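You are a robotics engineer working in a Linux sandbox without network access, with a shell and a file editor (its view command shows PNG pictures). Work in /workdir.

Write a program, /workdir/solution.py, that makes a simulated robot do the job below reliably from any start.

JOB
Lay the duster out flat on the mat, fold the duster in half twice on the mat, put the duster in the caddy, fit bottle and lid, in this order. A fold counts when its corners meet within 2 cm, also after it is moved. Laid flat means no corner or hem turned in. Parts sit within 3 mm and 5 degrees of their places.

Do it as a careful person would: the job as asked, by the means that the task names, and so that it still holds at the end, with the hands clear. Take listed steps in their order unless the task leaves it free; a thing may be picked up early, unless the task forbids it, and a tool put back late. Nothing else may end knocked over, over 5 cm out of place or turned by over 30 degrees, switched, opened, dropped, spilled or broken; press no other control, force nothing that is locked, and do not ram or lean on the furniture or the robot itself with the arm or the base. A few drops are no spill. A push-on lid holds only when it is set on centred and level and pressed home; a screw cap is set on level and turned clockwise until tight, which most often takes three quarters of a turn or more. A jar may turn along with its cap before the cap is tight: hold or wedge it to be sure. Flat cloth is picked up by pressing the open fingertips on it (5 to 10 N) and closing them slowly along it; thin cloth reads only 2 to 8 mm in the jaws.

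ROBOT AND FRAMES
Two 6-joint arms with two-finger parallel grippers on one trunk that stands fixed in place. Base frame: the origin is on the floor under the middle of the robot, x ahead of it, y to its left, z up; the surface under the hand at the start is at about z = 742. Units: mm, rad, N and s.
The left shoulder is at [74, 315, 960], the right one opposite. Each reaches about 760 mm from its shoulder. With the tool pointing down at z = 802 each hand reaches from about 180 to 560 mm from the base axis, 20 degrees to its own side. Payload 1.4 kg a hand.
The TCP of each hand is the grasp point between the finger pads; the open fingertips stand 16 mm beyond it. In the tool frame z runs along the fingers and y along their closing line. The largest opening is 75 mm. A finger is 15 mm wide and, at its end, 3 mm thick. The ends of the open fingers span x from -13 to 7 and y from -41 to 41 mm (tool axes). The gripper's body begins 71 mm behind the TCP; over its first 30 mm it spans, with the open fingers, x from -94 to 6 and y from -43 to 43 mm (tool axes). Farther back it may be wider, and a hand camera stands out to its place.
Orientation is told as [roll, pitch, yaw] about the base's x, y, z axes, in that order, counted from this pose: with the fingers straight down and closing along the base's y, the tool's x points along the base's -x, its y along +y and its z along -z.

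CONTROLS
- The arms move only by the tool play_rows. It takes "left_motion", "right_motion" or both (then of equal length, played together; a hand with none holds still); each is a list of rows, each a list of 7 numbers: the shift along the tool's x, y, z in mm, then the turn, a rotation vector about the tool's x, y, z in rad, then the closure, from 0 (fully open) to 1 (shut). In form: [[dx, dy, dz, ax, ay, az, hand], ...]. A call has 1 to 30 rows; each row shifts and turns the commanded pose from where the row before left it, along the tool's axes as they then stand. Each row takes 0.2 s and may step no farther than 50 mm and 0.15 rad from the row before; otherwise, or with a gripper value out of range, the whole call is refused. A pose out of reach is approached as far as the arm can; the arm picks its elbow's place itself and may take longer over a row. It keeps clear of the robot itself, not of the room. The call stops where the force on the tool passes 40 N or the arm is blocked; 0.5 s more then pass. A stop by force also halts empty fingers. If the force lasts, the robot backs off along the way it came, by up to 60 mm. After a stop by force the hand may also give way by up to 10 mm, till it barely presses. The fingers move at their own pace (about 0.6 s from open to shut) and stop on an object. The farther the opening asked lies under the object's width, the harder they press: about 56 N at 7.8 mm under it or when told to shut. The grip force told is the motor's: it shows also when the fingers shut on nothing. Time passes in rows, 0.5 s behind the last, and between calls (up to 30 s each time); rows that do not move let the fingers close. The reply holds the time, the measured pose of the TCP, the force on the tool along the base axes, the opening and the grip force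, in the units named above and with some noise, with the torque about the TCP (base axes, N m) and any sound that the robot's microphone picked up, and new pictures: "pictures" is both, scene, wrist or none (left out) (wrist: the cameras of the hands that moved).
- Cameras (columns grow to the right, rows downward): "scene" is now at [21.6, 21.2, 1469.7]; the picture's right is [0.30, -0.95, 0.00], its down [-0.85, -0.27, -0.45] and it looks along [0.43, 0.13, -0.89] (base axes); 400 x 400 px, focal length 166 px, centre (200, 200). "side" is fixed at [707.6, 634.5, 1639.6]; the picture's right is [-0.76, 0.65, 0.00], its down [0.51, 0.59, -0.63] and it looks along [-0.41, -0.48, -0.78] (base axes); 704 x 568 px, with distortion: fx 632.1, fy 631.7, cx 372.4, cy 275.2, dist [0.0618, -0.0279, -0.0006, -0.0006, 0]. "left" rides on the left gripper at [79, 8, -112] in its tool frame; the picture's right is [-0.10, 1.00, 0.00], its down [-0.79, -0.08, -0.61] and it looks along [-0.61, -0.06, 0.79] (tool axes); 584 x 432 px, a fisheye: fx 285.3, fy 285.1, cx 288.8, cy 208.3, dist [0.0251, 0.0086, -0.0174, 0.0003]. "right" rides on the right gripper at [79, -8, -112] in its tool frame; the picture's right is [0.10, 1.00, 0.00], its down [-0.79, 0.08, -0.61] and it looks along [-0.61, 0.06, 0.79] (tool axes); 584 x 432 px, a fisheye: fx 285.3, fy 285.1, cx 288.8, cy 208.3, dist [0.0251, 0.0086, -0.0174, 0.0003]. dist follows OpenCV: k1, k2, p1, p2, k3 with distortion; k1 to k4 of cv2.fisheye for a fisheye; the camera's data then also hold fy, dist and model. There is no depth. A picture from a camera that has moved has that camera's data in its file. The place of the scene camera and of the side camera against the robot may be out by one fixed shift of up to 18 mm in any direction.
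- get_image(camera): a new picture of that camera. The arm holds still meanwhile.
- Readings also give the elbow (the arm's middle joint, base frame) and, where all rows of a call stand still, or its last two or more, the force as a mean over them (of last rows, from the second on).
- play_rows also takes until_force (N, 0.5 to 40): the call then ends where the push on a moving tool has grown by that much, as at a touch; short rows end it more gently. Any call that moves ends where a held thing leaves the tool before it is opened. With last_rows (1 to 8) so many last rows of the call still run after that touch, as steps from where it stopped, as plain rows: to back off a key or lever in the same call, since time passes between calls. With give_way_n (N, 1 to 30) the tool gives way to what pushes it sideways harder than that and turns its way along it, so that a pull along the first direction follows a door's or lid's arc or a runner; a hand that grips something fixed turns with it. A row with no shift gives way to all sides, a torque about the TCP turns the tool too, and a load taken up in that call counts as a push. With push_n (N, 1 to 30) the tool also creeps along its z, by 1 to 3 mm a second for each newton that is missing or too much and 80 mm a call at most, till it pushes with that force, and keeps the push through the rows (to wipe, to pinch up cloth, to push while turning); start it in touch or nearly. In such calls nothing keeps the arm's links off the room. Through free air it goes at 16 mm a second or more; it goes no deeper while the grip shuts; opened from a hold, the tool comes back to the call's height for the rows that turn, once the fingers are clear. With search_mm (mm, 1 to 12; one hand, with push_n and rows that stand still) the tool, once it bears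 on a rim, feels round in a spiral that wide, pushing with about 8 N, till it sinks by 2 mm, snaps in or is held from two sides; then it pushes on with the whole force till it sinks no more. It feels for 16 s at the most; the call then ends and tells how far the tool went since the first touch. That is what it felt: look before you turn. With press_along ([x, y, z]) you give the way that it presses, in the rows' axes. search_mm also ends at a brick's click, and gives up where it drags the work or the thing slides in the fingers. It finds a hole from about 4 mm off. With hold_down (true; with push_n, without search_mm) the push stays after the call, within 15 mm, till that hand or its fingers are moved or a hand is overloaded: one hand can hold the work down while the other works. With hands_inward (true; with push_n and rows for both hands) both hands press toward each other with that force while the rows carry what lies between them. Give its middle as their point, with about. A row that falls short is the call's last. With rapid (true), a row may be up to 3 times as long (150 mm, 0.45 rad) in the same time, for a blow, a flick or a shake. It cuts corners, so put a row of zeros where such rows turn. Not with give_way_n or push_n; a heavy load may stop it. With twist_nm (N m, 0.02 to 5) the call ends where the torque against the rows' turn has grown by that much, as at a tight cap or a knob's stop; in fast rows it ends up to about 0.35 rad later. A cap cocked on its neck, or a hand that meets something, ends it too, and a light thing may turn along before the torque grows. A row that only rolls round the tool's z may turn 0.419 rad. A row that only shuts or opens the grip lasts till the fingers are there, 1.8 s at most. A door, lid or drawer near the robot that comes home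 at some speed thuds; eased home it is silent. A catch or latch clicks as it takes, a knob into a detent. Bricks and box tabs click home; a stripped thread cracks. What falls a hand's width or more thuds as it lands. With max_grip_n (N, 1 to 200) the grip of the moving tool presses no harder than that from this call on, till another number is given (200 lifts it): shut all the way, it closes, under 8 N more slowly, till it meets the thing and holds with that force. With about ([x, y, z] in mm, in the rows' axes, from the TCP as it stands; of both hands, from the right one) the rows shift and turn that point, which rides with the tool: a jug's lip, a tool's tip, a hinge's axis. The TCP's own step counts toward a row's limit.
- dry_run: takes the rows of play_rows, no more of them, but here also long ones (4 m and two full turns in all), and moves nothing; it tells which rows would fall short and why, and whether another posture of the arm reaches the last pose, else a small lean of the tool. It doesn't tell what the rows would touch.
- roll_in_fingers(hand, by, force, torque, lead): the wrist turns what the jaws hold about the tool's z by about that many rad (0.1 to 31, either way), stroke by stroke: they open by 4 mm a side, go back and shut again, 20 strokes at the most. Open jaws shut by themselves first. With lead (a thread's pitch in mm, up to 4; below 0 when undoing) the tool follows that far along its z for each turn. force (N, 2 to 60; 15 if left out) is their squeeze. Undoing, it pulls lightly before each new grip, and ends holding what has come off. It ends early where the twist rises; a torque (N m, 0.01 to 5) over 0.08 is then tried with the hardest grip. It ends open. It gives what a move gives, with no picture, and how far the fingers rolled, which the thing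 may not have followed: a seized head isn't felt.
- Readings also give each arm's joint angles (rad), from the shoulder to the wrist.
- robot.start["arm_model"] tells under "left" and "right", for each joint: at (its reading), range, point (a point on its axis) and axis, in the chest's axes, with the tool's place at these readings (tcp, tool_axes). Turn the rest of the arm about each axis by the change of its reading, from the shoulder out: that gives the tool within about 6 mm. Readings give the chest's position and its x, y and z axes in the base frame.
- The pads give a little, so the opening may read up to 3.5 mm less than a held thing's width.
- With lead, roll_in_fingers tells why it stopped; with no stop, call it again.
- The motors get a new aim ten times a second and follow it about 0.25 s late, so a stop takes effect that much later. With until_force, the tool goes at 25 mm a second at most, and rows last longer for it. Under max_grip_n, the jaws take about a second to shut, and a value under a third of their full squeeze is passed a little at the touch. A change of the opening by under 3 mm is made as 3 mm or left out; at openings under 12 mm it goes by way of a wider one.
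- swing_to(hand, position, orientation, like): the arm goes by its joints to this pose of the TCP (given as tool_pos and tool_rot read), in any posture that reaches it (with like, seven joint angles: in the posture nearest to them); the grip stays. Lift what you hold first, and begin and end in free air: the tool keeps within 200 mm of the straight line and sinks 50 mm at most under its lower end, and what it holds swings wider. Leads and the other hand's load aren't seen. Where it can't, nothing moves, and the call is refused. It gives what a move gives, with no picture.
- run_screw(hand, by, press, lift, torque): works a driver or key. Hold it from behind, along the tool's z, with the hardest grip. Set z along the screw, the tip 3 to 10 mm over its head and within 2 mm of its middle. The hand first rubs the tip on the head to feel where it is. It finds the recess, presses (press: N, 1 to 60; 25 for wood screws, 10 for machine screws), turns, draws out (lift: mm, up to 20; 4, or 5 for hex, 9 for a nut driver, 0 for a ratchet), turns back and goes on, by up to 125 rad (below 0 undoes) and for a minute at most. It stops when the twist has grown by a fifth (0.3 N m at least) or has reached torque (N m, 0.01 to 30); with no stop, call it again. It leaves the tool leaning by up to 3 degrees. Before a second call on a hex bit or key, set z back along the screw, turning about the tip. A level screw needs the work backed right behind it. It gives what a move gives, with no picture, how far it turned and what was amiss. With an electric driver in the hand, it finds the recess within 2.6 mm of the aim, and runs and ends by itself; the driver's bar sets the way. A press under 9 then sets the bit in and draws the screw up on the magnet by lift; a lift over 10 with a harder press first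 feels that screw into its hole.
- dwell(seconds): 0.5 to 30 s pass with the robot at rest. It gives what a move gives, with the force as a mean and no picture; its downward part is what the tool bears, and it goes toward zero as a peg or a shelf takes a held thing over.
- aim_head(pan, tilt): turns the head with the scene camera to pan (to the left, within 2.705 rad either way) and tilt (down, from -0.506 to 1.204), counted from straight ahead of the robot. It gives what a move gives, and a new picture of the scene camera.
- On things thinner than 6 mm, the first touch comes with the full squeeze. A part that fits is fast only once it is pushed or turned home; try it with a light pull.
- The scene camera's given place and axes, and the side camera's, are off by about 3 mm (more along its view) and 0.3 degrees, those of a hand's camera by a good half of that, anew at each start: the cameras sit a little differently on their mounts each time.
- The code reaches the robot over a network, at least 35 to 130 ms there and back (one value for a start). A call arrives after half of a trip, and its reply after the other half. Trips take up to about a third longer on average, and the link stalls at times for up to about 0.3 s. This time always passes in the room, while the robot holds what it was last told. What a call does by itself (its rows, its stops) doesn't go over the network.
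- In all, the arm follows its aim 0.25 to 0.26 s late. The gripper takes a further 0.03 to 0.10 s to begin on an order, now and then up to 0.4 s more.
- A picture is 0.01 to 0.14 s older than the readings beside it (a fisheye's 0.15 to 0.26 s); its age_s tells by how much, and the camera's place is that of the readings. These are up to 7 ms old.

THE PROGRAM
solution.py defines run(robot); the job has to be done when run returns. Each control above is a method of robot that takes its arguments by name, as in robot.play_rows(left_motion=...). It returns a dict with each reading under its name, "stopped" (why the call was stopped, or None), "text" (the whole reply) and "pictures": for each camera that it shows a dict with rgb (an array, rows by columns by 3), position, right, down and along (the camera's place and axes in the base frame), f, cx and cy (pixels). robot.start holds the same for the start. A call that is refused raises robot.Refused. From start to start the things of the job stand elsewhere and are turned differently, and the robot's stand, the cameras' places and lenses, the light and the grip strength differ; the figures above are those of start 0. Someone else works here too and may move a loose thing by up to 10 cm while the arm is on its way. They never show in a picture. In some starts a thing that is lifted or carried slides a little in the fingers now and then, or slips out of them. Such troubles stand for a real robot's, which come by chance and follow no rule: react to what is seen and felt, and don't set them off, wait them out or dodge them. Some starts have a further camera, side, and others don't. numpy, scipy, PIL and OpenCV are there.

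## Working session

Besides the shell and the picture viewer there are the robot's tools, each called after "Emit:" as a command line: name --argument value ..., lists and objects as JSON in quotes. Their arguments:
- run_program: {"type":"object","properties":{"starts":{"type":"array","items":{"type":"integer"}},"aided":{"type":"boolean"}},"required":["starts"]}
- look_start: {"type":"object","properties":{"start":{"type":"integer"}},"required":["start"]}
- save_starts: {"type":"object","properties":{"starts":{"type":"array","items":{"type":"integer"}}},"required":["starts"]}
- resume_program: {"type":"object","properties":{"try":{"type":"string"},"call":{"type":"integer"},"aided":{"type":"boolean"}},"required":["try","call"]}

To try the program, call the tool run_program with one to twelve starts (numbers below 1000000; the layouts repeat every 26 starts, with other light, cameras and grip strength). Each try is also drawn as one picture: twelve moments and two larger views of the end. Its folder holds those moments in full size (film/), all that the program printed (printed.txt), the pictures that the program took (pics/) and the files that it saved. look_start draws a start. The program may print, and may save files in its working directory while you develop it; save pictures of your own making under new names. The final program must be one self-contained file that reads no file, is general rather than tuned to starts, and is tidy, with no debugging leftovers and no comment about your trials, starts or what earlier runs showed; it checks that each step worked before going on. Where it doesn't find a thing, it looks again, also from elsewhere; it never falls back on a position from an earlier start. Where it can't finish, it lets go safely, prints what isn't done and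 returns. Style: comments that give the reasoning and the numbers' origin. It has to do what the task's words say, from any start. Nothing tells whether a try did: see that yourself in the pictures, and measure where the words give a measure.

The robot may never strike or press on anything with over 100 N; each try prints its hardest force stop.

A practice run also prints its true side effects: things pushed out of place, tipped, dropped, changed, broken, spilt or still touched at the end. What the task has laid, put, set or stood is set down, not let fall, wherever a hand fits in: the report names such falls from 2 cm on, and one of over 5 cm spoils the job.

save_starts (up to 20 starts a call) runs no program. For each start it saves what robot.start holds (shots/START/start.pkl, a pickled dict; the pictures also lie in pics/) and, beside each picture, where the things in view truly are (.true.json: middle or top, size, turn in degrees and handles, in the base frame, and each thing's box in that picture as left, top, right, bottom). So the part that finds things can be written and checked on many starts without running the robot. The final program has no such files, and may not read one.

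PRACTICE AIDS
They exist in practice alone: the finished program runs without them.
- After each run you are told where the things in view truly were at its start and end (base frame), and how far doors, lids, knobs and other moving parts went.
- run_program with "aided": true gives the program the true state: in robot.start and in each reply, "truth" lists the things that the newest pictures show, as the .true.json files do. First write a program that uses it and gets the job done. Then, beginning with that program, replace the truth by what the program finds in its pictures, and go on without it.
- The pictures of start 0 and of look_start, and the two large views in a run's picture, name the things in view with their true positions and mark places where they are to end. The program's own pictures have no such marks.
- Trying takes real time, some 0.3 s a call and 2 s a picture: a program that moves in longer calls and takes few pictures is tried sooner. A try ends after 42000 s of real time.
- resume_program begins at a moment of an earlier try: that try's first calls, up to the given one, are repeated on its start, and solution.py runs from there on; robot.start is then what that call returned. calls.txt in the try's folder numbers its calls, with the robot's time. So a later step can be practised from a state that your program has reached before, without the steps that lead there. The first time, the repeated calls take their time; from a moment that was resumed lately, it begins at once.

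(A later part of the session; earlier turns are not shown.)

```bash
cd /workdir; cat src/p01_geometry.py src/p03_arm.py
```

```text
import re
from itertools import product

import cv2
import numpy as np
from scipy import ndimage
from scipy.optimize import least_squares
from scipy.spatial.transform import Rotation

# ----------------------------------------------------------------------------
# Geometry and kinematics (mm, rad)
# ----------------------------------------------------------------------------

MAT_Z = 742.0       # top of the mat, from the task
TABLE_Z = 740.0     # the mat is 2 mm thick
MAT_HALF = 210.0    # the mat is 420 mm square
TIP = 16.0          # the fingertips stand this far beyond the TCP
OPENING = 75.0
UP = np.array([0.0, 0.0, 1.0])
FINGERS_DOWN = np.diag([-1.0, 1.0, -1.0])   # tool axes at roll = pitch = yaw = 0
SIDE = {"left": 1, "right": -1}
OTHER = {"left": "right", "right": "left"}

# Joint ranges of robot.start["arm_model"] (its third joint is locked and left
# out), less a margin for the friction lead that is added to every command.
JOINT_MIN = np.array([-2.50, -1.45, 0.60, -1.49, 0.10, -2.00])   # the elbow is straight at 0.24
JOINT_MAX = np.array([2.50, 2.00, 2.95, 1.49, 3.04, 2.00])


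class Failed(Exception):
    """A step cannot be finished; the text says why."""


class Knocked(Failed):
    """The robot stopped a move because the arm met something or lost its load."""


def turn(vector):
    return cv2.Rodrigues(np.array(vector, float))[0]


def turn_vector(matrix):
    return Rotation.from_matrix(matrix).as_rotvec()


def norm(v):
    return float(np.linalg.norm(v))


def unit(v):
    return np.asarray(v, float) / max(norm(v), 1e-9)


def heading(v):
    return float(np.arctan2(v[1], v[0]))


def along(angle):
    return np.array([np.cos(angle), np.sin(angle)])


def left_of(v):
    return np.array([-v[1], v[0]])


def wrap(angle, period=2 * np.pi):
    return (angle + period / 2) % period - period / 2


def at(xy, z):
    return np.array([xy[0], xy[1], z], float)


def ramp(value, bad, good):
    """0 at `bad` and beyond, 1 at `good` and beyond."""
    return np.clip((value - bad) / (good - bad), 0, 1)


def cross2(a, b):
    return a[..., 0] * b[..., 1] - a[..., 1] * b[..., 0]


def arm_base(hand):
    """Where the first joint's upright axis passes the shoulder's height."""
    return np.array([60.0, 300.0 * SIDE[hand], 960.0])


def forward(hand, q):
    """TCP, tool axes, and a point and the axis of each joint.

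    The link lengths are the distances between the axes in arm_model."""
    s = SIDE[hand]
    links = [((0, 0, 0), (0, 0, -s), q[0]),
             ((20, 0, 0), (0, 1, 0), q[1]),
             ((0, 0, 264), (0, 1, 0), q[2] - np.pi / 2),
             ((245, 0, 60), (0, 1, 0), q[3]),
             ((74, 0, 0), (0, 0, s), q[4] - np.pi / 2),
             ((0, 0, 0), (-s, 0, 0), q[5])]
    p, rot, points, axes = arm_base(hand), np.eye(3), [], []
    for offset, axis, angle in links:
        p = p + rot @ offset
        points.append(p)
        axes.append(rot @ axis)
        rot = rot @ turn(np.multiply(axis, angle))
    tool = rot @ np.array([[0, 0, 1], [0, 1, 0], [-1, 0, 0]])
    return p + rot @ (166.3, 0, -44), tool, np.array(points), np.array(axes)


def inverse(hand, p, rot):
    """Joint angles (elbow up) and the reach in mm that is left to spare."""
    s = SIDE[hand]
    wrist = p - 44 * rot[:, 0] - 166.3 * rot[:, 2] - arm_base(hand)
    azimuth = heading(wrist)
    out = at(along(azimuth), 0)
    across = np.array([-out[1], out[0], 0.0])
    z = rot[:, 2]
    pitch = np.arctan2(-z[2], z @ out)
    r = np.hypot(*wrist[:2]) - 20 - 74 * np.cos(pitch)
    h = wrist[2] + 74 * np.sin(pitch)
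    upper, fore, span = 264.0, np.hypot(245, 60), np.hypot(r, h)
    bend = np.arccos(np.clip((span**2 - upper**2 - fore**2) / (2 * upper * fore), -1, 1))
    shoulder = np.arctan2(r, h) - np.arctan2(fore * np.sin(bend), upper + fore * np.cos(bend))
    elbow = bend + np.arctan2(60, 245)
    x0 = -np.sin(pitch) * out - np.cos(pitch) * UP
    y0 = np.array([z[1] * x0[2] - z[2] * x0[1], z[2] * x0[0] - z[0] * x0[2], z[0] * x0[1] - z[1] * x0[0]])
    roll = np.arctan2(rot[:, 0] @ y0, rot[:, 0] @ x0)
    q = [-s * azimuth, shoulder, elbow, pitch - shoulder - elbow + np.pi / 2,
         np.pi / 2 + s * np.arcsin(np.clip(z @ across, -1, 1)), -s * roll]
    return np.array(q), upper + fore - span


def reaches(hand, p, rot, spare=14.0, margin=0.07):
    """The margins cover the few mm and degrees by which the true arm differs."""
    q, left = inverse(hand, p, rot)
    return left >= spare and np.all(q >= JOINT_MIN + margin) and np.all(q <= JOINT_MAX - margin)


# Balls that cover a hand, as x, y, z in the tool's axes and radius: from the task's
# figures for the fingers, body and camera, and the pictures for the rest.
HAND_BALLS = np.array([(-8, 0, -22, 24), (-24, 0, -55, 38), (-44, 0, -88, 52), (-44, 52, -80, 26),
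                       (-44, -52, -80, 26), (-44, 0, -135, 40), (35, 0, -118, 22), (84, 0, -116, 24)], float)
FINGER_BALLS = np.array([(-3, 30, 0, 22), (-3, -30, 0, 22), (-25, 44, -45, 26), (-25, -44, -45, 26)], float)   # open


def balls(hand, q):
    """Balls that cover the hand, wrist and arm at these joint angles: x, y, z, radius."""
    p, rot, points, axes = forward(hand, q)
    shoulder, elbow, wrist, last = points[1:5]
    arm = [last, last + 62 * SIDE[hand] * axes[4]] + [*np.linspace(wrist, elbow, 5), (shoulder + elbow) / 2, shoulder]
    return np.vstack([np.c_[p + HAND_BALLS[:, :3] @ rot.T, HAND_BALLS[:, 3]], np.c_[arm, np.full(len(arm), 44.0)]])


def gap(a, b):
    """The least distance between two sets of balls."""
    return float((np.linalg.norm(a[:, None, :3] - b[:, :3], axis=2) - a[:, None, 3] - b[:, 3]).min())


def body_gap(hand, q):
    """How clear an arm keeps of its own shoulder and of the beam that carries it.

    The robot cuts a move short of these; the sizes are fitted to where dry_run says so."""
    p, rot = forward(hand, q)[:2]
    shape = np.vstack([np.c_[p + FINGER_BALLS[:, :3] @ rot.T, FINGER_BALLS[:, 3]], balls(hand, q)])
    beam = np.hypot(np.maximum(shape[:, 0] - 175, 0), np.maximum(shape[:, 2] - 870, 0)) - shape[:, 3]
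    return min(beam[:-1].min(), gap(shape[:12], shape[-2:]) - 22)


def bearing(hand, p):
    return heading(np.asarray(p)[:2] - arm_base(hand)[:2])


def facing(yaw, pitch=0.0, roll=0.0):
    """Fingers down, closing across the heading `yaw`, then swung forward by `pitch` and to the left by `roll`.

    The hand's camera is at the back and looks along that heading."""
    return turn(yaw * UP) @ turn([0, -pitch, 0]) @ turn([roll, 0, 0]) @ FINGERS_DOWN


class Stance:
    """Where the middle of the fingertips is (x = -3, z = 16 in the tool) and how the hand faces."""

    def __init__(self, tips, yaw, pitch=0.0, roll=0.0):
        self.tips, self.yaw, self.pitch, self.roll = np.array(tips, float), float(yaw), float(pitch), float(roll)

    def moved(self, shift):
        return Stance(self.tips + shift, self.yaw, self.pitch, self.roll)

    def raised_to(self, z):
        return self.moved((z - self.tips[2]) * UP)

    def swung(self, way):
        """The fingers swung further toward this level direction, by its length in rad."""
        ahead = along(self.yaw)
        return Stance(self.tips, self.yaw, self.pitch + way @ ahead, self.roll + way @ left_of(ahead))

    def pointing(self):
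        return facing(self.yaw, self.pitch, self.roll)[:, 2]

    def leant(self, hand, lean):
        rot = turn(at(lean * along(bearing(hand, self.tips) - np.pi / 2), 0)) @ facing(self.yaw, self.pitch, self.roll)
        return self.tips - rot @ (-3, 0, TIP), rot

    def lean(self, hand):
        """How far the hand must swing away from its shoulder to get there; None if it cannot."""
        for high in np.arange(0, 1.75, 0.1):
            if reaches(hand, *self.leant(hand, high)):
                low = max(high - 0.1, 0)
                for _ in range(5 if high else 0):
                    middle = (low + high) / 2
                    low, high = (low, middle) if reaches(hand, *self.leant(hand, middle)) else (middle, high)
                return high
        return None

    def pose(self, hand):
        """The tool's pose; for a place that is too far, or too near the robot, at the nearest one that will do."""
        stance, lean = self, self.lean(hand)
        for _ in range(20):
            if lean is None:
                shift = 15 * unit(at(arm_base(hand) + (250, 0, 0) - stance.tips, 0))
            else:
                pose = stance.leant(hand, lean)
                lacking = -body_gap(hand, inverse(hand, *pose)[0]) if stance.tips[0] < 380 else 0
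                if lacking <= 0:
                    return pose
                shift = (lacking + 1, 0, 0)
            stance = stance.moved(shift)
            lean = stance.lean(hand)
        raise Failed("the %s hand cannot get there" % hand)


def wrist_yaw(hand, tips, yaw, most=1.8):
    """The yaw nearest to `yaw` that the last joint allows at this place."""
    home = bearing(hand, tips)
    return home + float(np.clip(wrap(yaw - home), -most, most))


# ----------------------------------------------------------------------------
# The arms: self-calibration on the mat, and moves that allow for friction
# ----------------------------------------------------------------------------

class Calibration:
    """Kalman filter for how an arm truly stands, given its readings.

    The readings are off by up to 6 degrees. Every hand picture that shows the
    mat's edges tells the camera's true pose, and so trains this model. All
    places in the program are thereby counted from the mat.

    Unknowns, as (mean, spread), from fits of this model to the arms:"""

    PRIOR = np.array(
        [(0, .015), (0, .02), (0, .02), (0, .05), (0, .05), (0, .06)]              # joint offsets, rad
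        + [(.42, .15), (.08, .05), (.05, .05), (.07, .1), (.15, .1), (.12, .1)]    # twist per rad of lag
        + [(0, 1e-6), (.0008, .0005), (0, .0015), (.007, .004), (.008, .01), (.004, .01)]  # sag per N m
        + [(0, 1.5), (0, 1.5), (0, 4), (0, .003), (0, .003), (0, .003)]            # tool shift and turn
        + [(6, 14), (0, 14), (0, 5), (0, .008), (-.015, .008)])                    # base shift and lean
    UNMODELLED = np.diag(np.square([0.8, 0.8, 0.6, 0.002, 0.002, 0.002]))          # what such fits leave

    def __init__(self, hand):
        self.hand = hand
        self.mean = self.PRIOR[:, 0].copy()
        self.cov = np.diag(self.PRIOR[:, 1] ** 2)

    def pose(self, q, lag):
        """The true TCP and tool axes, and how they change with the unknowns."""
        p, rot, points, axes = forward(self.hand, q)
        # Rough masses (kg) of the links and the hand; only the trend with posture matters.
        masses = [(1, points[1:3].mean(0), 1.2), (2, points[2:4].mean(0), 1.0),
                  (4, points[4], 0.85), (5, p - rot @ (30, 0, 95), 0.8)]
        load = 9.81e-3 * sum(m * (np.arange(6) <= link) * cross2(c - points, axes) for link, c, m in masses)
        m = self.mean
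        p, rot, points, axes = forward(self.hand, q + m[:6] + m[6:12] * lag + m[12:18] * load)
        joints = np.vstack([np.cross(axes, p - points).T, axes.T])
        arm, lean = p + rot @ m[18:21] - points[0], turn([m[27], m[28], 0])
        base = np.vstack([np.c_[np.eye(3), np.cross(np.eye(3)[:2], arm).T], np.c_[np.zeros((3, 3)), np.eye(3)[:, :2]]])
        slope = np.hstack([joints, joints * lag, joints * load, np.kron(np.eye(2), rot), base])
        return points[0] + m[24:27] + lean @ arm, lean @ rot @ turn(m[21:24]), slope

    def joints_for(self, p, rot):
        """The readings at which the tool truly has this pose."""
        aim_p, aim_rot = p, rot
        for _ in range(3):
            q = np.clip(inverse(self.hand, aim_p, aim_rot)[0], JOINT_MIN, JOINT_MAX)
            true_p, true_rot, _ = self.pose(q, np.zeros(6))
            read_p, read_rot = forward(self.hand, q)[:2]
            aim_p, aim_rot = p + read_p - true_p, rot @ true_rot.T @ read_rot
        return np.clip(inverse(self.hand, aim_p, aim_rot)[0], JOINT_MIN, JOINT_MAX)

    def correct(self, view, read, q, lag, mat):
        """Gives the view its true place, and the tool's as view.tool; learns from the mat's edges, if given."""
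        p, rot, slope = self.pose(q, lag)
        offset, mount = read[1].T @ (view.p - read[0]), read[1].T @ view.rot
        rays = []
        if mat is not None:
            rays = view.rays(mat_border(view))
            rays = rays[np.abs(mat.outside(border_misfit(mat, MAT_Z, rays, p + rot @ offset, rot @ mount)[1])) < 90]
        spread = slope @ self.cov @ slope.T + self.UNMODELLED
        whiten = np.linalg.cholesky(np.linalg.inv(spread)).T
        x, view.support = np.zeros(6), 0

        def misfit(x):
            tool = turn(x[3:]) @ rot
            return view.focal[0] * border_misfit(mat, MAT_Z, rays, p + x[:3] + tool @ offset, tool @ mount)[0]

        def slope_at(x):
            steps = np.diag([0.1] * 3 + [0.0003] * 3)
            return np.array([(misfit(x + s) - misfit(x - s)) / (2 * s.sum()) for s in steps]).T

        if len(rays) >= 30:
            # Neighbouring border points err together, so each counts as if good to 1 px only.
            first = np.clip(view.focal[0] * np.sqrt(np.trace(spread[3:, 3:])) + 2, 3, 25)
            for width in np.repeat(np.geomspace(first, 0.7, 5), 3):
                r, grad = misfit(x), slope_at(x)
                # What hides the mat gives false edges inside it, never outside.
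                weight = 1 / (1 + (r / width / np.where(r > 0, 1 + width / 8, 1)) ** 2) ** 2 / max(width / 2, 1) ** 2
                info = grad.T @ (weight[:, None] * grad)
                pull = grad.T @ (weight * (grad @ x - r))
                x = np.linalg.solve(info + whiten.T @ whiten, pull)
            r = misfit(x)
            support = int(np.sum(np.abs(r) < 0.8))
            if support >= max(25, 0.4 * len(r)) and np.mean(r > 2.5) < 0.08 and norm(whiten @ x) < 7:
                view.support = support
                gain = self.cov @ slope.T @ whiten.T @ whiten
                self.mean += gain @ x
                self.cov -= gain @ (spread - np.linalg.inv(info + whiten.T @ whiten)) @ gain.T
            else:
                x = np.zeros(6)
        view.tool = p + x[:3], turn(x[3:]) @ rot
        view.p, view.rot = view.tool[0] + view.tool[1] @ offset, view.tool[1] @ mount
        view.surprise = x


class Arm:
    # Friction leaves each joint about this far short of its command (readings against commands).
    FRICTION = np.array([0.005, 0.018, 0.016, 0.011, 0.010, 0.009])
    STIFFNESS = np.array([80.0, 80.0, 80.0, 10.0, 10.0, 10.0])   # N m / rad; agrees with the force readings

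    def __init__(self, hand, reply):
        self.hand = hand
        self.calibration = Calibration(hand)
        self.closure = 0.0
        self.grip = None    # how it pinches the duster, while it does
        self.in_step = True     # whether the commanded pose is known exactly
        self.take(reply)
        self.anchor()
< truncated lines 345-349 >
...elf.q = inverse(self.hand, *self.read)[0]
        self.width, self.joints = reply[self.hand + "_width"], list(reply[self.hand + "_joint angles"])
        self.squeeze = reply[self.hand + "_finger_force"]
        self.force = np.array(reply.get(self.hand + "_mean force", reply[self.hand + "_force"]), float)

    def anchor(self):
        """Takes the present readings for the commanded pose."""
        self.sent, self.aim, self.lead = self.read, self.q.copy(), np.zeros(6)
        self.goal, self.stance = self.pose(), None

    def lag(self):
        return np.clip(self.q - inverse(self.hand, *self.sent)[0], -0.04, 0.04)

    def pose(self):
        return self.calibration.pose(self.q, self.lag())[:2]

    def tips(self):
        p, rot = self.pose()
        return p + rot @ (-3, 0, TIP)

    def command(self, q):
        """Joint command that brings the arm to q: it leads by the friction, the way each joint goes."""
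        step = q - self.aim
        moving = np.abs(step) > 0.0015
        self.lead = np.where(moving, np.sign(step) * self.FRICTION, self.lead)
        self.aim = np.where(moving, q, self.aim)
        return np.clip(q + self.lead, JOINT_MIN - 0.03, JOINT_MAX + 0.03)

    def pushing(self, pose, force, point=(-3, 0, TIP)):
        """Joint command for a pose in which a point of the tool bears on something: it bends the soft joints just so far."""
        self.goal, q = pose, self.calibration.joints_for(*pose)
        p, rot, points, axes = forward(self.hand, q)
        return self.command(q + np.cross(axes, p + rot @ point - points) @ force / 1000 / self.STIFFNESS)

    def row_to(self, q, closure):
        p, rot = forward(self.hand, q)[:2]
        row = [*(self.sent[1].T @ (p - self.sent[0])), *turn_vector(self.sent[1].T @ rot), closure]
        self.sent = p, rot
        return [float(v) for v in row]


def rest_stance(hand):
    """Up and out to the side, out of the other hand's way and of the head's view."""
    return Stance((280, 400 * SIDE[hand], 965), 0, 0.15)


def raised(hand, p, rot):
    """This pose moved up over everything on the table, and inward where the reach asks for it."""
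    inward = -at(along(bearing(hand, p)), 0)
    for back in range(0, 120, 15):
        higher = at(p, max(p[2], 915)) + back * inward
        if reaches(hand, higher, rot, spare=5, margin=0):
            return higher, rot
    return p, rot


def rows_needed(hand, q0, q1):
    """A row may go 50 mm and 0.15 rad at most; the fastest eighth of the move sets the pace.

    Shoulder and elbow lift the arm's weight, and fall behind if asked for more than 0.1 rad a row."""
    poses = [forward(hand, q)[:2] for q in np.linspace(q0, q1, 9)]
    pace = max(max(norm(p1 - p0) / 46, norm(turn_vector(rot0.T @ rot1)) / 0.138)
               for (p0, rot0), (p1, rot1) in zip(poses, poses[1:]))
    return max(1, int(np.ceil(8 * pace)), int(np.ceil((np.abs(q1 - q0) / (.14, .1, .1, .16, .16, .16)).max())))


def straight(starts, legs):
    """Poses on straight lines from stance to stance; each leg is ({hand: stance}, mm to a row)."""
    paths = {hand: [] for hand in legs[0][0]}
    for goals, step in legs:
        # The yaw is counted from the arm's bearing, so it never passes the last joint's end stops.
        ends = {hand: [np.r_[s.tips, wrap(s.yaw - bearing(hand, s.tips)), s.pitch, s.roll] for s in (starts[hand], goal)]
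                for hand, goal in goals.items()}
        count = int(np.ceil(max(max(norm((b - a)[:3]) / step, norm((b - a)[3:]) / 0.12, 1) for a, b in ends.values())))
        for hand, (a, b) in ends.items():
            paths[hand] += [Stance(x[:3], x[3] + bearing(hand, x), *x[4:]).pose(hand)
                            for x in np.linspace(a, b, count + 1)[1:]]
        starts = goals
    return paths


class Rig:
    """Both arms and the cameras. Poses given to it are true ones: (TCP, tool axes)."""

    def __init__(self, robot):
        self.robot = robot
        self.arms = {hand: Arm(hand, robot.start) for hand in SIDE}
        self.mat = self.caddy = None
        self.floor = None   # the part of the mat that is clear of other things
        self.room = {}      # boxes to keep out of, by name, as (footprint, top)

    def take(self, reply):
        for arm in self.arms.values():
            arm.take(reply)
        return reply

    def angles(self, hand):
        return inverse(hand, *self.arms[hand].goal)[0]

    def room_gap(self, hand, q):
        """How clear one arm is of the table, the boxes and the robot's body."""
        shape = balls(hand, q)
        gaps = [body_gap(hand, q), (shape[1:, 2] - shape[1:, 3]).min() - MAT_Z]
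        for square, top in self.room.values():
            gaps.append((np.hypot(square.distance(shape), np.maximum(shape[:, 2] - top, 0)) - shape[:, 3]).min())
        return min(gaps)

    def clearance(self, angles):
        """The least gap in mm with these hands at these joint angles, and the other as it stands."""
        shapes = [balls(hand, angles[hand] if hand in angles else self.angles(hand)) for hand in SIDE]
        return min(gap(*shapes) - 12, *(self.room_gap(hand, q) for hand, q in angles.items()))

    def path_clearance(self, paths):
        return min(self.clearance({hand: inverse(hand, *pose)[0] for hand, pose in zip(paths, poses)})
                   for poses in zip(*paths.values()))

    def play(self, commands, still=0, **options):
        """Plays joint commands, given for each hand as a list of (angles, closure)."""
        steps = {hand: [] for hand in commands}
        last = {hand: inverse(hand, *self.arms[hand].sent)[0] for hand in commands}
        for step in zip(*commands.values()):
            parts = 1 if options.get("rapid") else max(rows_needed(hand, last[hand], q) for hand, (q, _) in zip(commands, step))
            for hand, (q, closure) in zip(commands, step):
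                steps[hand] += [(between, closure) for between in np.linspace(last[hand], q, parts + 1)[1:]]
                last[hand], self.arms[hand].closure = q, closure
        for hand in commands:
            steps[hand] += [(last[hand], self.arms[hand].closure)] * still
        for first in range(0, len(steps[hand]), 30):
            rows = {hand + "_motion": [self.arms[hand].row_to(*step) for step in steps[hand][first:first + 30]]
                    for hand in commands}
            reply = self.take(self.robot.play_rows(**rows, **options))
            # A row that falls short ends the call as well, but is told under a name of its own.
            stopped = reply["stopped"] or next((name for name in reply if "out of reach" in name), None)
            if not stopped:
                continue
            say('SHORT', [reply[n] for n in reply if 'out of reach' in n]) #DEV
            for hand, arm in self.arms.items():     # after a stop the robot commands the pose that it measures
                arm.sent, arm.in_step = arm.read if hand in commands else arm.sent, False
            if "left the tool" not in stopped or any(self.arms[hand].grip is None for hand in commands):
                for hand in commands:
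                    self.arms[hand].anchor()
                raise Knocked(stopped)
            # Cloth that shifts between closing jaws stops a call too, so go on; the caller checks its grip.
            row = re.search(r"row (\d+)", stopped)
            done = min(first + (int(row.group(1)) if row else 30), len(steps[hand]) - 1)
            return self.play({hand: steps[hand][done:] for hand in commands}, **options)

    def fall_into_step(self, hand):
        """Rows only shift the commanded pose. After a call was cut short, this tells the robot the pose itself."""
        arm = self.arms[hand]
        angles = Rotation.from_matrix(arm.sent[1] @ FINGERS_DOWN).as_euler("xyz")
        try:
            before = arm.read[0] #DEV
            self.take(self.robot.swing_to(hand=hand, position=arm.sent[0].tolist(), orientation=angles.tolist(), like=arm.joints))
            say('INSTEP', hand, arm.read[0] - before) #DEV
            arm.in_step = True
        except self.robot.Refused as refusal:
            print("swing_to:", refusal)

    def follow(self, paths, still=0, **options):
        """Goes through the poses of each hand's path by the joints, a row or more to each."""
        commands = {}
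        for hand, path in paths.items():
            arm = self.arms[hand]
            commands[hand] = [(arm.command(arm.calibration.joints_for(*pose)), arm.closure) for pose in path]
            arm.goal = path[-1]
        self.play(commands, still, **options)

    def swing(self, goals, still=0):
        """By the joints to these poses or stances, round about if the straight way is not clear."""
        poses = {hand: goal.pose(hand) if isinstance(goal, Stance) else goal for hand, goal in goals.items()}
        now = {hand: self.arms[hand].goal for hand in goals}
        rest = {hand: rest_stance(hand).pose(hand) for hand in goals}
        risen, above = ({hand: raised(hand, *where[hand]) for hand in goals} for where in (now, poses))
        routes = [[], [above], [risen], [risen, above]]
        routes += [[risen, {**risen, hand: above[hand]}, above] for hand in goals]
        routes += [[risen, rest, {**rest, hand: above[hand]}, above] for hand in goals]

        def least_gap(route):
            stops = [np.array([inverse(hand, *stop[hand])[0] for hand in goals]) for stop in [now] + route + [poses]]
            return min(self.clearance(dict(zip(goals, q))) for a, b in zip(stops, stops[1:]) for q in np.linspace(a, b, 12))

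        enough = min(5, *(self.path_clearance({hand: [end[hand]] for hand in goals}) - 3 for end in (now, poses)))
        route = next((route for route in routes if least_gap(route) >= enough), None)
        if route is None:
            route = max(routes, key=least_gap)
            if least_gap(route) < enough - 25:   # more than the balls and boxes have to spare
                raise Failed("no clear way for the arm")
        for hand, goal in goals.items():
            self.arms[hand].stance = goal if isinstance(goal, Stance) else None
        self.follow({hand: [stop[hand] for stop in route + [poses]] for hand in goals}, still)
        for hand in goals:
            if not self.arms[hand].in_step:
                self.fall_into_step(hand)
                self.follow({hand: [poses[hand]]}, still)

    def line(self, *legs, still=0, **options):
        """Straight from stance to stance; each leg is ({hand: stance}, mm to a row)."""
        paths = straight({hand: arm.stance for hand, arm in self.arms.items()}, legs)
        for hand, stance in legs[-1][0].items():
            self.arms[hand].stance = stance
        self.follow(paths, still, **options)

    def shifted(self, hands, shift):
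        return {hand: self.arms[hand].stance.moved(shift) for hand in hands}

    def press(self, hands, force, still=1):
        """Leans the fingertips on what is under them."""
        self.play({hand: [(self.arms[hand].pushing(self.arms[hand].goal, -share * force * UP), self.arms[hand].closure)
                          for share in (0.5, 1)] for hand in hands}, still)

    def rub(self, shifts, widths, force, rows, still=1):
        """Slides the hands by these shifts with a downward force, while the jaws go to these openings."""
        commands = {}
        for hand, shift in shifts.items():
            arm = self.arms[hand]
            closures = np.linspace(arm.closure, 1 - widths[hand] / OPENING, rows + 1)[1:]
            # Small steps under 12 mm would go by way of a wider opening, so that part is one step.
            closures[:-1] = np.minimum(closures[:-1], 0.8)
            start, step, commands[hand] = arm.stance, arm.grip.step * (closures[-1] > 0.9), []
            for row, closure in enumerate(closures, 1):
                arm.stance = start.moved(shift * row / rows)
                if step:
                    arm.stance.roll = np.arcsin(step / max(OPENING * (1 - closure), 10 + 1.5 * abs(step)))
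                # A row that only works the jaws may last 1.8 s; with a hair of roll it lasts 0.2 s.
                hair = (0, 0, 0, 0, 0, 0.002 * ((rows - row) % 2))
                commands[hand].append((arm.pushing(arm.stance.pose(hand), -force * UP) + hair, float(closure)))
        self.play(commands, still)

    def settle(self, hands, within=2.0, tries=3):
        """Takes out what friction has left between each hand and its goal."""
        for _ in range(tries):
            commands = {}
            for hand in hands:
                arm = self.arms[hand]
                p, rot = arm.pose()
                if norm(p - arm.goal[0]) + 100 * norm(turn_vector(rot @ arm.goal[1].T)) <= within + 0.5:
                    continue
                error = arm.calibration.joints_for(*arm.goal) - arm.calibration.joints_for(p, rot)
                lead, way = inverse(hand, *arm.sent)[0] - arm.q, np.sign(error)
                # A joint that is pushed the right way already needs the rest of the way on top;
                # one that must turn back needs its friction the other way as well.
                moving = np.abs(error) > np.array([1, 1, 1, 2, 2, 4]) * 0.001
                arm.lead = np.where(moving, way * np.maximum(way * lead, 0.85 * Arm.FRICTION), lead)
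                arm.aim = arm.q + error * moving
                commands[hand] = [(arm.aim + arm.lead, arm.closure)]
            if not commands:
                return
            self.play(commands, still=1)

    def grip(self, widths, still=0, **options):
        """Moves the jaws to these openings; the row lasts until they are there."""
        self.play({hand: [(inverse(hand, *self.arms[hand].sent)[0], 1 - width / OPENING)]
                   for hand, width in widths.items()}, still, **options)

    def look(self, hand, learn=True):
        """A picture from a hand at rest, with its true place. learn=False leaves the calibration alone."""
        arm = self.arms[hand]
        for _ in range(4):
            view = View(self.robot.get_image(camera=hand)["pictures"][hand])
            # A picture is older than its given place, so it is of use only if the arm had come to rest.
            if norm(view.p - arm.read[0] - arm.read[1] @ hand_camera(hand)[0]) < 2.5:
                break
            say('stale', norm(view.p - arm.read[0] - arm.read[1] @ hand_camera(hand)[0])) #DEV
            self.take(self.robot.dwell(seconds=0.5))
        arm.calibration.correct(view, arm.read, arm.q, arm.lag(), self.mat if learn else None)
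        rows, cols = view.rgb.shape[:2]
        covered = behind_gripper(np.stack(np.meshgrid(np.arange(cols), np.arange(rows)), -1), arm.width).astype(np.uint8)
        for *centre, radius in balls(OTHER[hand], self.angles(OTHER[hand])):
            size = view.focal[0] * (radius + 15) / max(norm(centre - view.p), 100)
            cv2.circle(covered, tuple(int(x) for x in view.project(centre)[0]), int(size), 1, -1)
        view.covered = covered > 0
        return view
```

```bash
cd /workdir; cat src/p04_looking.py src/p06_cloth_sight.py
```

```text
# ----------------------------------------------------------------------------
# Looking
# ----------------------------------------------------------------------------

def scene_view(rig, target):
    """A picture from the head, turned to the target."""
    pan = np.clip(heading(target), -2.7, 2.7)
    tilt = np.clip(np.arctan2(1470 - MAT_Z, norm(target[:2]) - 20), 0, 1.2)   # the head is at z = 1470
    return View(rig.take(rig.robot.aim_head(pan=float(pan), tilt=float(tilt)))["pictures"]["scene"])


def find_mat(view):
    """The mat in a picture from the head, or None."""
    for part in blobs(view.blue(), 300):
        points = view.on_plane(np.argwhere(part)[:, ::-1], MAT_Z)[:, :2]
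        centre, size, angle = cv2.minAreaRect(points.astype(np.float32))
        if np.abs(np.array(size) / (2 * MAT_HALF) - 1).max() > 0.15:
            continue
        border = view.on_plane(mat_border(view), MAT_Z)
        first = np.r_[centre, wrap(np.radians(angle), np.pi / 2)]
        border = border[np.abs(Square(first[:2], first[2], MAT_HALF).outside(border)) < 25]
        if len(border) > 60:
            fit = least_squares(lambda x: Square(x[:2], x[2], MAT_HALF).outside(border), first,
                                loss="soft_l1", f_scale=3, x_scale=[1, 1, 0.005]).x
            return Square(fit[:2], fit[2], MAT_HALF)
    return None


def viewpoint(rig, hand, points, distance, unlike=(), divide=None):
    """A pose from which the hand's camera sees these points steeply and past its shut fingers.

    With `divide`, the arm keeps to its own side of that y, for the other's sake."""
    offset, mount = hand_camera(hand)
    points, now = np.reshape(points, (-1, 3)), rig.angles(hand)
    centre, best = points.mean(0), (np.inf, None)
    home, rng = bearing(hand, centre), np.random.default_rng(0)
    for _ in range(5000):
        rot = turn(rng.uniform(-0.2, 1.0) * at(along(home - np.pi / 2), 0)) @ \
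            facing(home + rng.uniform(-2.0, 2.0), rng.uniform(-0.7, 0.3))
        sight = rot @ mount @ unit([rng.uniform(-0.6, 0.6), rng.uniform(-0.5, -0.1), 1])
        eye = centre - sight * distance * rng.uniform(0.85, 1.2)
        p = eye - rot @ offset
        if sight[2] > -0.7 or not reaches(hand, p, rot):
            continue
        c = (points - eye) @ rot @ mount
        radius = np.hypot(c[:, 0], c[:, 1]) + 1e-9
        uv = (289, 208) + 285 * c[:, :2] * (np.arctan2(radius, c[:, 2]) / radius)[:, None]
        seen = (uv[:, 1] > 12) & (np.hypot(*(uv - (289, 208)).T) < 275) & ~behind_gripper(uv, 0)
        q = inverse(hand, p, rot)[0]
        cost = 8 * (1 - seen.mean()) + 3 * (1 + sight[2]) + abs(norm(eye - centre) / distance - 1)
        cost += 0.1 * np.abs(q - now).max() + sum(max(0.0, 1.5 - norm(eye - v.p) / 100) for v in unlike)
        if cost >= best[0]:
            continue
        shape = balls(hand, q)
        if divide is None:
            apart = gap(shape, balls(OTHER[hand], rig.angles(OTHER[hand])))
        else:
            apart = 2 * (SIDE[hand] * (shape[:, 1] - divide) - shape[:, 3]).min()
        if apart > 30 and rig.room_gap(hand, q) > 20:
            best = cost, (p, rot)
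    if best[1] is None:
        raise Failed("the %s hand finds no place to look from" % hand)
    return best[1]


def park(rig, hands, still=0):
    goals = {hand: rest_stance(hand) for hand in hands
             if norm(rig.arms[hand].goal[0] - rest_stance(hand).pose(hand)[0]) > 1}
    if goals:
        rig.swing(goals, still)


def look_at(rig, hands, points, distance, unlike=()):
    """Moves these empty hands to good viewpoints and takes a picture with each."""
    divide = float(np.clip(np.mean(points, axis=0)[1], -20, 80)) if len(hands) == 2 else None
    poses = {hand: viewpoint(rig, hand, points, distance, unlike, divide) for hand in hands}
    for hand in hands:
        rig.arms[hand].closure = 1.0
    rig.swing(poses, still=3)
    return [rig.look(hand) for hand in hands]


def spread_over(square, z, count=5):
    grid = np.linspace(-1, 1, count)
    return np.array([at(square.place(square.half * np.array([a, b])), z) for a in grid for b in grid])


def leaflet_boxes(mat, foot):
    """The leaflet stands behind the job's things and leans back; it is 265 mm high."""
    return {"leaflet's foot": (Square(mat.place((foot + 530, 0)), mat.yaw, 500), 830.0),
            "leaflet's top": (Square(mat.place((foot + 585, 0)), mat.yaw, 500), 1010.0)}


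def calibrate(rig):
    """Finds the mat, then lets each hand see it from several sides until its pictures hold no surprise."""
    park(rig, SIDE, still=1)
    for target in ((430, 50), (430, 300), (430, -250), (700, 0)):
        rig.mat = find_mat(scene_view(rig, np.array(target, float)))
        if rig.mat is not None:
            break
    else:
        raise Failed("the mat was not found")
    # Until the things are found, the hands keep above the tallest of them, the bottle.
    rig.room = {"things": (Square(rig.mat.centre, 0, 2000), 846.0), **leaflet_boxes(rig.mat, MAT_HALF)}
    seen, agreed = [], dict.fromkeys(SIDE, 0)
    for _ in range(6):
        seen = seen[-4:] + look_at(rig, SIDE, spread_over(rig.mat, MAT_Z), 430, unlike=seen)
        for hand, view in zip(SIDE, seen[-2:]):
            if view.support < 100 or (agreed[hand] and norm(view.surprise[:3]) > 16):
                rig.arms[hand].calibration, agreed[hand] = Calibration(hand), 0
            else:
                agreed[hand] += 1
        if min(agreed.values()) >= 2:
            break
    else:
        raise Failed("the hands do not see the mat's edges")
    # The head's camera may be out by 18 mm. That now shows as a shift of both arms'
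    # bases; moving the mat instead keeps the sums about reach right.
    shift = np.mean([arm.calibration.mean[24:26] for arm in rig.arms.values()], axis=0)
    rig.mat.centre -= shift
    for arm in rig.arms.values():
        arm.calibration.mean[24:26] -= shift
        arm.goal = arm.pose()


# ----------------------------------------------------------------------------
# Seeing the duster
# ----------------------------------------------------------------------------

DUSTER = 295.0          # its side, as it measures when flat
CLOTH_Z = MAT_Z + 2     # where its hems lie


def borders(mask, origin):
    """The outer border of each part of a map: anticlockwise, a point to each mm."""
    contours, _ = cv2.findContours(mask.astype(np.uint8), cv2.RETR_EXTERNAL, cv2.CHAIN_APPROX_NONE)
    for contour in sorted(contours, key=cv2.contourArea, reverse=True):
        if cv2.contourArea(contour) < 300:
            break
        points = ndimage.gaussian_filter1d(contour[:, 0, ::-1] + origin, 1.0, axis=0, mode="wrap")
        if np.sum(cross2(points, np.roll(points, -1, axis=0))) < 0:
            points = points[::-1]
        points = np.vstack([points, points[:1]])
        way = np.r_[0, np.cumsum(np.linalg.norm(np.diff(points, axis=0), axis=1))]
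        yield np.c_[tuple(np.interp(np.arange(0, way[-1]), way, points[:, k]) for k in (0, 1))]


class Spot:
    """A point of the duster's outline, the way out of the cloth there, and where it was seen from."""

    def __init__(self, tip, out, eye):
        self.tip, self.out, self.eye = at(tip, CLOTH_Z), out, eye


class Corner(Spot):
    """A point that juts out of the duster's outline."""

    def __init__(self, border, index, eye):
        steps, ways, feet, self.runs, self.hems = np.arange(1, 200), [], [], [], []
        for side in (1, -1):
            edge = border[(index + side * steps) % len(border)]
            foot, way = edge[4:24].mean(0), unit(edge[14:24].mean(0) - edge[4:14].mean(0))
            straight = (np.abs(cross2(way, edge - foot)) < 2 + 0.08 * steps) & ((edge - foot) @ way > 0.9 * steps - 20)
            self.runs.append(int(np.argmin(np.r_[straight, False])))
            self.hems.append(edge)
            ways.append(way)
            feet.append(foot)
        self.ways = ways    # along its two hems; the cloth is on the first one's left and the second one's right
        self.angle = float(np.arccos(np.clip(ways[0] @ ways[1], -1, 1)))
        super().__init__(border[index], unit([ways[0][1] - ways[1][1], ways[1][0] - ways[0][0]] - ways[0] - ways[1]), eye)
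        self.apex = feet[0] + ways[0] * cross2(feet[1] - feet[0], ways[1]) / max(cross2(ways[0], ways[1]), 0.1)
        self.blunt = norm(self.apex - border[index])
        self.creases = 0.0

    def hem_spot(self, hem, distance):
        edge = self.hems[hem]
        way = unit(edge[distance + 20] - edge[distance - 20])
        return Spot(edge[distance], left_of(way) * (1 if hem else -1), self.eye)

    def rate(self):
        """0 to 1: how much it looks like a true corner that lies free.

        Those are square, sharp, smooth, and their hems run straight for a while.
        A fold that meets a hem looks much the same, but shows a crease or a round tip."""
        square = 0.25 + 0.75 * min(ramp(self.angle, 2.3, 1.75), 0.5 + 0.5 * ramp(self.angle, 0.8, 1.25))
        sharp = 0.3 + 0.7 * ramp(self.blunt * np.sin(self.angle / 2), 5.5, 2.5)
        free = 0.25 + 0.45 * ramp(min(self.runs), 20, 60) + 0.3 * ramp(max(self.runs), 40, 130)
        self.quality = square * sharp * free * (0.45 + 0.55 * ramp(self.creases, 0.05, 0.02))


class Sighting:
    """The duster in one picture, as a map of the mat's plane with 1 mm to a cell."""

    def __init__(self, view, centre, half):
        cells = np.arange(-half, half + 1.0)
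        grid = np.stack(np.meshgrid(centre[0] + cells, centre[1] + cells, [CLOTH_Z], indexing="ij"), -1)[:, :, 0]
        uv = view.project(grid).reshape(len(cells), len(cells), 2).astype(np.float32)

        def mapped(image):
            return cv2.remap(image.astype(np.float32), uv, None, cv2.INTER_LINEAR)

        self.origin, inside = grid[0, 0, :2], view.inside(uv)
        self.cloth = inside & (mapped(view.yellowness()) > 0.11)
        self.hidden = ~inside | (mapped(view.covered & ~view.yellow() & ~view.blue()) > 0.5)
        self.hidden &= ndimage.binary_dilation(ndimage.binary_erosion(self.hidden, iterations=3), iterations=4)
        self.blind = ndimage.binary_dilation(self.hidden, iterations=4)
        self.cloth = ndimage.binary_fill_holes(self.cloth)
        shade = cv2.GaussianBlur(np.log(mapped(view.smooth[..., :2].sum(2)) + 10), (0, 0), 1.5)
        slope = np.hypot(*np.gradient(shade))
        within = ndimage.binary_erosion(self.cloth, iterations=6)
        self.corners = []
        for border in borders(self.cloth, self.origin):
            ahead, behind = np.roll(border, -14, axis=0) - border, border - np.roll(border, 14, axis=0)
            bend = np.arctan2(cross2(behind, ahead), np.sum(behind * ahead, axis=1))
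            for index in np.flatnonzero((bend > 0.5) & (bend == ndimage.maximum_filter1d(bend, 25, mode="wrap"))):
                if self.blind[self.cell(border[(index + np.arange(-10, 11)) % len(border)])].any():
                    continue
                corner = Corner(border, index, view.p)
                near = within & (np.linalg.norm(grid - corner.tip, axis=2) < 42)
                corner.creases = float(np.percentile(slope[near], 95)) if near.any() else 1.0
                corner.rate()
                self.corners.append(corner)

    def cell(self, points):
        index = np.clip(np.round(np.asarray(points)[..., :2] - self.origin).astype(int), 0, len(self.cloth) - 1)
        return index[..., 0], index[..., 1]


def meeting(eyes, points):
    """Where the rays from the eyes through the points pass nearest to each other, and by how much they miss."""
    across = [np.eye(3) - np.outer(*[unit(p - eye)] * 2) for eye, p in zip(eyes, points)]
    spot = np.linalg.solve(sum(across) + 1e-9 * np.eye(3), sum(a @ eye for a, eye in zip(across, eyes)))
    return spot, 2 * max(norm(a @ (spot - eye)) for a, eye in zip(across, eyes))


class Duster:
    """What one or two pictures tell of the duster: outline, area and corners."""

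    def __init__(self, views, centre, half=MAT_HALF + 90):
        sightings = [Sighting(view, centre, half) for view in views]
        # A raised part hides some mat behind it, but another piece for each camera.
        mask = np.any([s.cloth for s in sightings], axis=0) & np.all([s.cloth | s.blind for s in sightings], axis=0)
        parts = blobs(mask, 2500)
        if not parts:
            raise Failed("the duster was not found")
        first, last, self.eye = sightings[0], sightings[-1], views[0].p
        self.border = next(borders(parts[0], first.origin))
        self.spread = parts[0].sum() / DUSTER**2
        self.centre = np.argwhere(parts[0]).mean(0) + first.origin
        self.unseen = int(np.sum(first.blind[first.cell(self.border)] & last.blind[last.cell(self.border)]))
        self.corners, left_over = [], sorted(last.corners if last is not first else [], key=lambda c: -c.quality)
        for corner in sorted(first.corners, key=lambda c: -c.quality):
            for twin in left_over:
                spot, miss = meeting((corner.eye, twin.eye), (corner.tip, twin.tip))
                if miss < 6 and MAT_Z - 10 < spot[2] < MAT_Z + 50 and corner.out @ twin.out > 0.7:
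                    left_over.remove(twin)
                    corner.tip, corner.out = spot, unit(corner.out + twin.out)
                    # What stands off the mat mostly has other layers under it.
                    corner.quality = (corner.quality + twin.quality) / 2 * (0.5 + 0.5 * ramp(spot[2], 775, 752))
                    break
            else:
                corner.quality *= 0.9 if last is first or last.blind[last.cell(corner.tip)] else 0.4
            self.corners.append(corner)
        for corner in left_over:
            corner.quality *= 0.9 if first.blind[first.cell(corner.tip)] else 0.4
        self.corners = [c for c in self.corners + left_over
                        if np.linalg.norm(self.border - c.tip[:2], axis=1).min() < 22]
        self.corners.sort(key=lambda c: -c.quality)

    def rectangle(self, way):
        """The rectangle that its outline follows best, with its first axis nearest to this direction."""
        centre, size, angle = cv2.minAreaRect(self.border.astype(np.float32))
        turns = int(np.round(wrap(heading(way) - np.radians(angle)) / (np.pi / 2)))
        first = np.r_[centre, np.radians(angle) + turns * np.pi / 2, np.roll(size, turns) / 2]
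        x = least_squares(lambda x: Square(x[:2], x[2], x[3:]).outside(self.border), first,
                          loss="soft_l1", f_scale=2, x_scale=[1, 1, 0.01, 1, 1]).x
        return Square(x[:2], x[2], x[3:])

    def bulge(self, a, b):
        """How far the outline strays from the straight line between two of its points."""
        i, j = sorted(int(np.argmin(np.linalg.norm(self.border - p[:2], axis=1))) for p in (a, b))
        arcs = self.border[i:j + 1], np.vstack([self.border[j:], self.border[:i + 1]])
        return min(float(np.abs(cross2(unit((b - a)[:2]), arc - a[:2])).max()) for arc in arcs)
```

```bash
cd /workdir; cat src/p07_pinching.py
```

```text
# ----------------------------------------------------------------------------
# Pinching the duster
# ----------------------------------------------------------------------------

PRESS = 6.0         # N; the task says 5 to 10
HELD = 0.9          # empty jaws read 0, one doubled layer about 1.6 mm
# Ways to pinch a corner, closing along one of its hems: how far the jaws' middle is along
# that hem and in from it, and their opening. The next is tried when one gets no hold.
PINCHES = [(23, 14, 40), (39, 16, 44), (31, 14, 48)]
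PITCHES = sorted(np.arange(-0.5, 0.81, 0.1), key=abs)
SHUT = 0.0


def survey(rig, hands, square, distance=420):
    """Looks at the duster where it should be, and again from elsewhere if part of it is hidden."""
    duster, views = None, []
    for _ in range(3):
        views += look_at(rig, hands, spread_over(square, MAT_Z), distance, unlike=views)
        try:
            duster = Duster(views[-len(hands):], rig.mat.centre)
        except Failed:
            square, distance = rig.mat, 480
            continue
        if duster.unseen < 15 or len(hands) == 1:
            break
        square = Square(duster.centre, 0, np.abs(duster.border - duster.centre).max())
    if duster is None:
        raise Failed("the duster was not found on the mat")
    return duster


def stances_at(rig, hand, tips, yaws, pitches=PITCHES):
    """Ways to set both fingertips down at this place at about one of these yaws, as (cost, stance), the best first.

    Far places need the hand swung forward, which works only when it faces away from its shoulder."""
    found, home = [], bearing(hand, tips)
    wanted = wrap(np.array(yaws) - home)
    for yaw in {*np.clip(wanted[:, None] + (0, 0.2, -0.2, 0.45, -0.45, 0.8, -0.8), -1.8, 1.8).ravel()}:
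        for pitch in pitches:
            # A swung hand stands on one edge of its fingers, which should be the one at this place.
            edge = at(5 * np.clip(pitch / 0.15, -1, 1) * along(home + yaw), 6 * abs(np.sin(pitch)))
            stance = Stance(tips + edge, home + yaw, pitch)
            pose = stance.leant(hand, 0)
            if (reaches(hand, *pose, spare=20) and reaches(hand, *stance.moved(25 * UP).leant(hand, 0))
                    and rig.room_gap(hand, inverse(hand, *pose)[0]) > 0):
                found.append((2.5 * np.abs(yaw - wanted).min() + 0.8 * abs(pitch), stance))
                break
    return sorted(found, key=lambda f: f[0])


class Grip:
    """A hand's way of pinching the duster by a spot of its outline.

    The hand shifts by `draw` while the jaws shut, so that the finger on the
    side of the duster's body stays put and only the other one gathers cloth."""

    def __init__(self, spot, stance, bite, draw, cost, layers=0):
        self.spot, self.bite, self.cost = spot, bite, cost
        self.draw = float(draw @ left_of(along(stance.yaw)))
        # With one finger on the mat and one on so many layers, the hand is rolled to touch with both.
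        self.step = 2.0 * layers * np.sign(self.draw)
        self.stance = Stance(stance.tips + layers * UP, stance.yaw, stance.pitch, np.arcsin(self.step / bite))

    def shift(self, stance):
        return at(self.draw * left_of(along(stance.yaw)), 0)

    def shut(self):
        return self.stance.moved(self.shift(self.stance))

    def overhang(self, way):
        """How far the spot lies beyond the shut jaws in this direction, as the cloth lay."""
        return float((self.spot.tip - self.shut().tips)[:2] @ way)


def grips_at(rig, hand, spot, offset, closing, bite, drawn=False, cost=0.0, layers=0):
    """Grips at an offset from the spot that close along a direction, the best first."""
    tips = at(spot.tip[:2] + offset, MAT_Z)
    if any(box.distance(tips) < bite / 2 + 8 for box, _ in rig.room.values()):
        return []
    return [Grip(spot, stance, bite, drawn * bite / 2 * closing, cost + more, layers)
            for more, stance in stances_at(rig, hand, tips, heading(closing) + np.array([-0.5, 0.5]) * np.pi)]


def spot_grips(rig, hand, spot, style, toward=None):
    """Grips for a corner or a point of a hem, the best first; `toward` is the way to the other hand.

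    The weave bends easily only along the hems, so the jaws close along one: if they can,
    across the way to the other hand, as the ridge in them would else run on as a long pleat."""
    reach, inset, bite = PINCHES[style % len(PINCHES)]
    if not isinstance(spot, Corner):
        return grips_at(rig, hand, spot, -inset * spot.out, left_of(spot.out), bite)
    if spot.angle < 1.1:    # several layers rolled to a point
        return grips_at(rig, hand, spot, -32 * spot.out, left_of(spot.out), 45)
    grips = []
    for way, run, side in zip(spot.ways, spot.runs, (1, -1)):
        offset = (reach + inset * max(1 / np.tan(spot.angle), 0)) * way + side * inset * left_of(way)
        cost = 0.6 * ramp(run, 70, 30) + (0 if toward is None else 2.5 * abs(way @ unit(toward)))
        grips += grips_at(rig, hand, spot, offset, way, bite, drawn=True, cost=cost)
    return sorted(grips, key=lambda grip: grip.cost)


def holding(rig):
    return [hand for hand, arm in rig.arms.items() if arm.closure > 0.96 and HELD < arm.width - (1 - arm.closure) * OPENING < 24]


def find_again(view, spot):
    """How far from where it was seen before a close look shows the spot; None if the duster is not there."""
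    sighting, shifts = Sighting(view, spot.tip, 90), []
    if isinstance(spot, Corner):
        for other in sighting.corners:
            point, miss = meeting((spot.eye, other.eye), (spot.tip, other.tip))
            level = view.on_plane(view.project(other.tip), spot.tip[2])[0]
            # Two looks from much the same side don't tell the height.
            crossed = norm(np.cross(unit(point - spot.eye), unit(point - other.eye))) > 0.35
            tip = point if crossed and miss < 5 and MAT_Z - 4 < point[2] < MAT_Z + 40 else level
            if other.out @ spot.out > 0.6 and norm(tip[:2] - spot.tip[:2]) < 24:
                shifts.append(at(tip - spot.tip, 0))
    else:
        steps = np.arange(-20.0, 21.0)
        cells = sighting.cell(spot.tip[:2] + np.outer(steps, spot.out))
        cloth = sighting.cloth[cells]
        edges = np.flatnonzero(cloth[:-1] & ~cloth[1:] & ~sighting.blind[cells][1:])
        shifts = [at(steps[edge] * spot.out, 0) for edge in edges]
    if shifts:
        return min(shifts, key=norm)
    inner, outer = (sighting.cell(spot.tip[:2] + reach * spot.out) for reach in (-14, 25))
    return np.zeros(3) if (sighting.cloth | sighting.hidden)[inner] and not sighting.cloth[outer] else None


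def pinch(rig, grips, force=PRESS, lift=30):
    """Pinches up the duster with {hand: grip}, and tells which hands got hold of it.

    Someone may have moved it while the arm was on its way, so each hand looks again from close by."""
    for hand, grip in grips.items():
        rig.arms[hand].closure, rig.arms[hand].grip = 1 - grip.bite / OPENING, grip
    rig.swing({hand: grip.stance.moved(at(-(12 + 60 * max(grip.stance.pitch, 0)) * along(grip.stance.yaw), 75))
               for hand, grip in grips.items()}, still=3)
    shifts = {hand: find_again(rig.look(hand), grip.spot) for hand, grip in grips.items()}
    if any(shift is None for shift in shifts.values()):
        say('not there', shifts) #DEV
        return []

    def over(height):
        return {hand: grip.stance.moved(shifts[hand] + at(-max(grip.stance.pitch, 0) * max(height - 12, 0) * along(grip.stance.yaw), height))
                for hand, grip in grips.items()}

    rig.line((over(40), 25), (over(12), 14), still=1)
    rig.settle(grips, tries=1)
    rig.line((over(2), 10))
    rig.press(grips, force)
    dev_pinch(rig, grips, shifts) #DEV
    rig.rub({hand: grip.shift(grip.stance) for hand, grip in grips.items()}, dict.fromkeys(grips, SHUT), force, 6, still=2)
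    say('shut', [rig.arms[h].width for h in grips], [rig.arms[h].squeeze for h in grips]) #DEV
    rig.line((rig.shifted(grips, 10 * UP), 8), (rig.shifted(grips, lift * UP), 15))
    say('lifted', [rig.arms[h].width - SHUT for h in grips]) #DEV
    return [hand for hand in grips if hand in holding(rig)]


def take_hold(rig, grips, style):
    """Pinches; a hand that misses tries the other ways of pinching its spot."""
    pinch(rig, grips)
    for hand, grip in grips.items():
        for other in range(style + 1, style + len(PINCHES)):
            if hand in holding(rig):
                break
            # Like the first in yaw, as the way on was planned with that.
            choices = [g for g in spot_grips(rig, hand, grip.spot, other) if rig.path_clearance({hand: [g.shut().pose(hand)]}) > 0]
            if choices:
                pinch(rig, {hand: min(choices, key=lambda g: g.cost + abs(wrap(g.stance.yaw - grip.stance.yaw)))})
    return holding(rig)


def let_go(rig, hands, wider=22):
    """Opens on the mat as the pinch closed, and further, which smooths its ridge out again; then rises."""
    arms = {hand: rig.arms[hand] for hand in hands}
    widths = {hand: min(arm.grip.bite + wider, OPENING) for hand, arm in arms.items()}
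    rig.press(hands, 2.5)
    rig.rub({hand: -arm.grip.shift(arm.stance) * widths[hand] / arm.grip.bite for hand, arm in arms.items()}, widths, 2.5, 7)
    dev_look(rig, hands, 'opened') #DEV
    rig.line((rig.shifted(hands, 20 * UP), 10), (rig.shifted(hands, 100 * UP), 40))


class TwoHands:
    """Both hands on the duster, to be moved and turned as one."""

    def __init__(self, stances):
        self.stances = stances
        left, right = stances["left"].tips, stances["right"].tips
        self.width, self.middle, self.line = norm(left - right), (left + right)[:2] / 2, heading(left - right)

    def yaw(self, hand, place, twist):
        """The hand's yaw, counted from its bearing, when it has turned along with the duster."""
        stance = self.stances[hand]
        home = bearing(hand, stance.tips)
        return wrap(stance.yaw - home) + twist + home - bearing(hand, place)

    def over(self, middle, height, twist, width):
        places = {hand: middle + side * along(self.line + twist) * width / 2 for hand, side in SIDE.items()}
        return {hand: Stance(at(place, MAT_Z + height), bearing(hand, place) + np.clip(self.yaw(hand, place, twist), -1.8, 1.8))
                for hand, place in places.items()}


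def retreat(rig):
    """After a knock or a failed step: lets go, and gets both hands up and away."""
    for _ in range(3):
        try:
            rig.grip(dict.fromkeys(SIDE, 55), still=2, max_grip_n=200)
            rig.follow({hand: [raised(hand, *arm.goal)] for hand, arm in rig.arms.items()})
            park(rig, SIDE)
            return
        except Failed as failure:
            print("while backing off:", failure)
```

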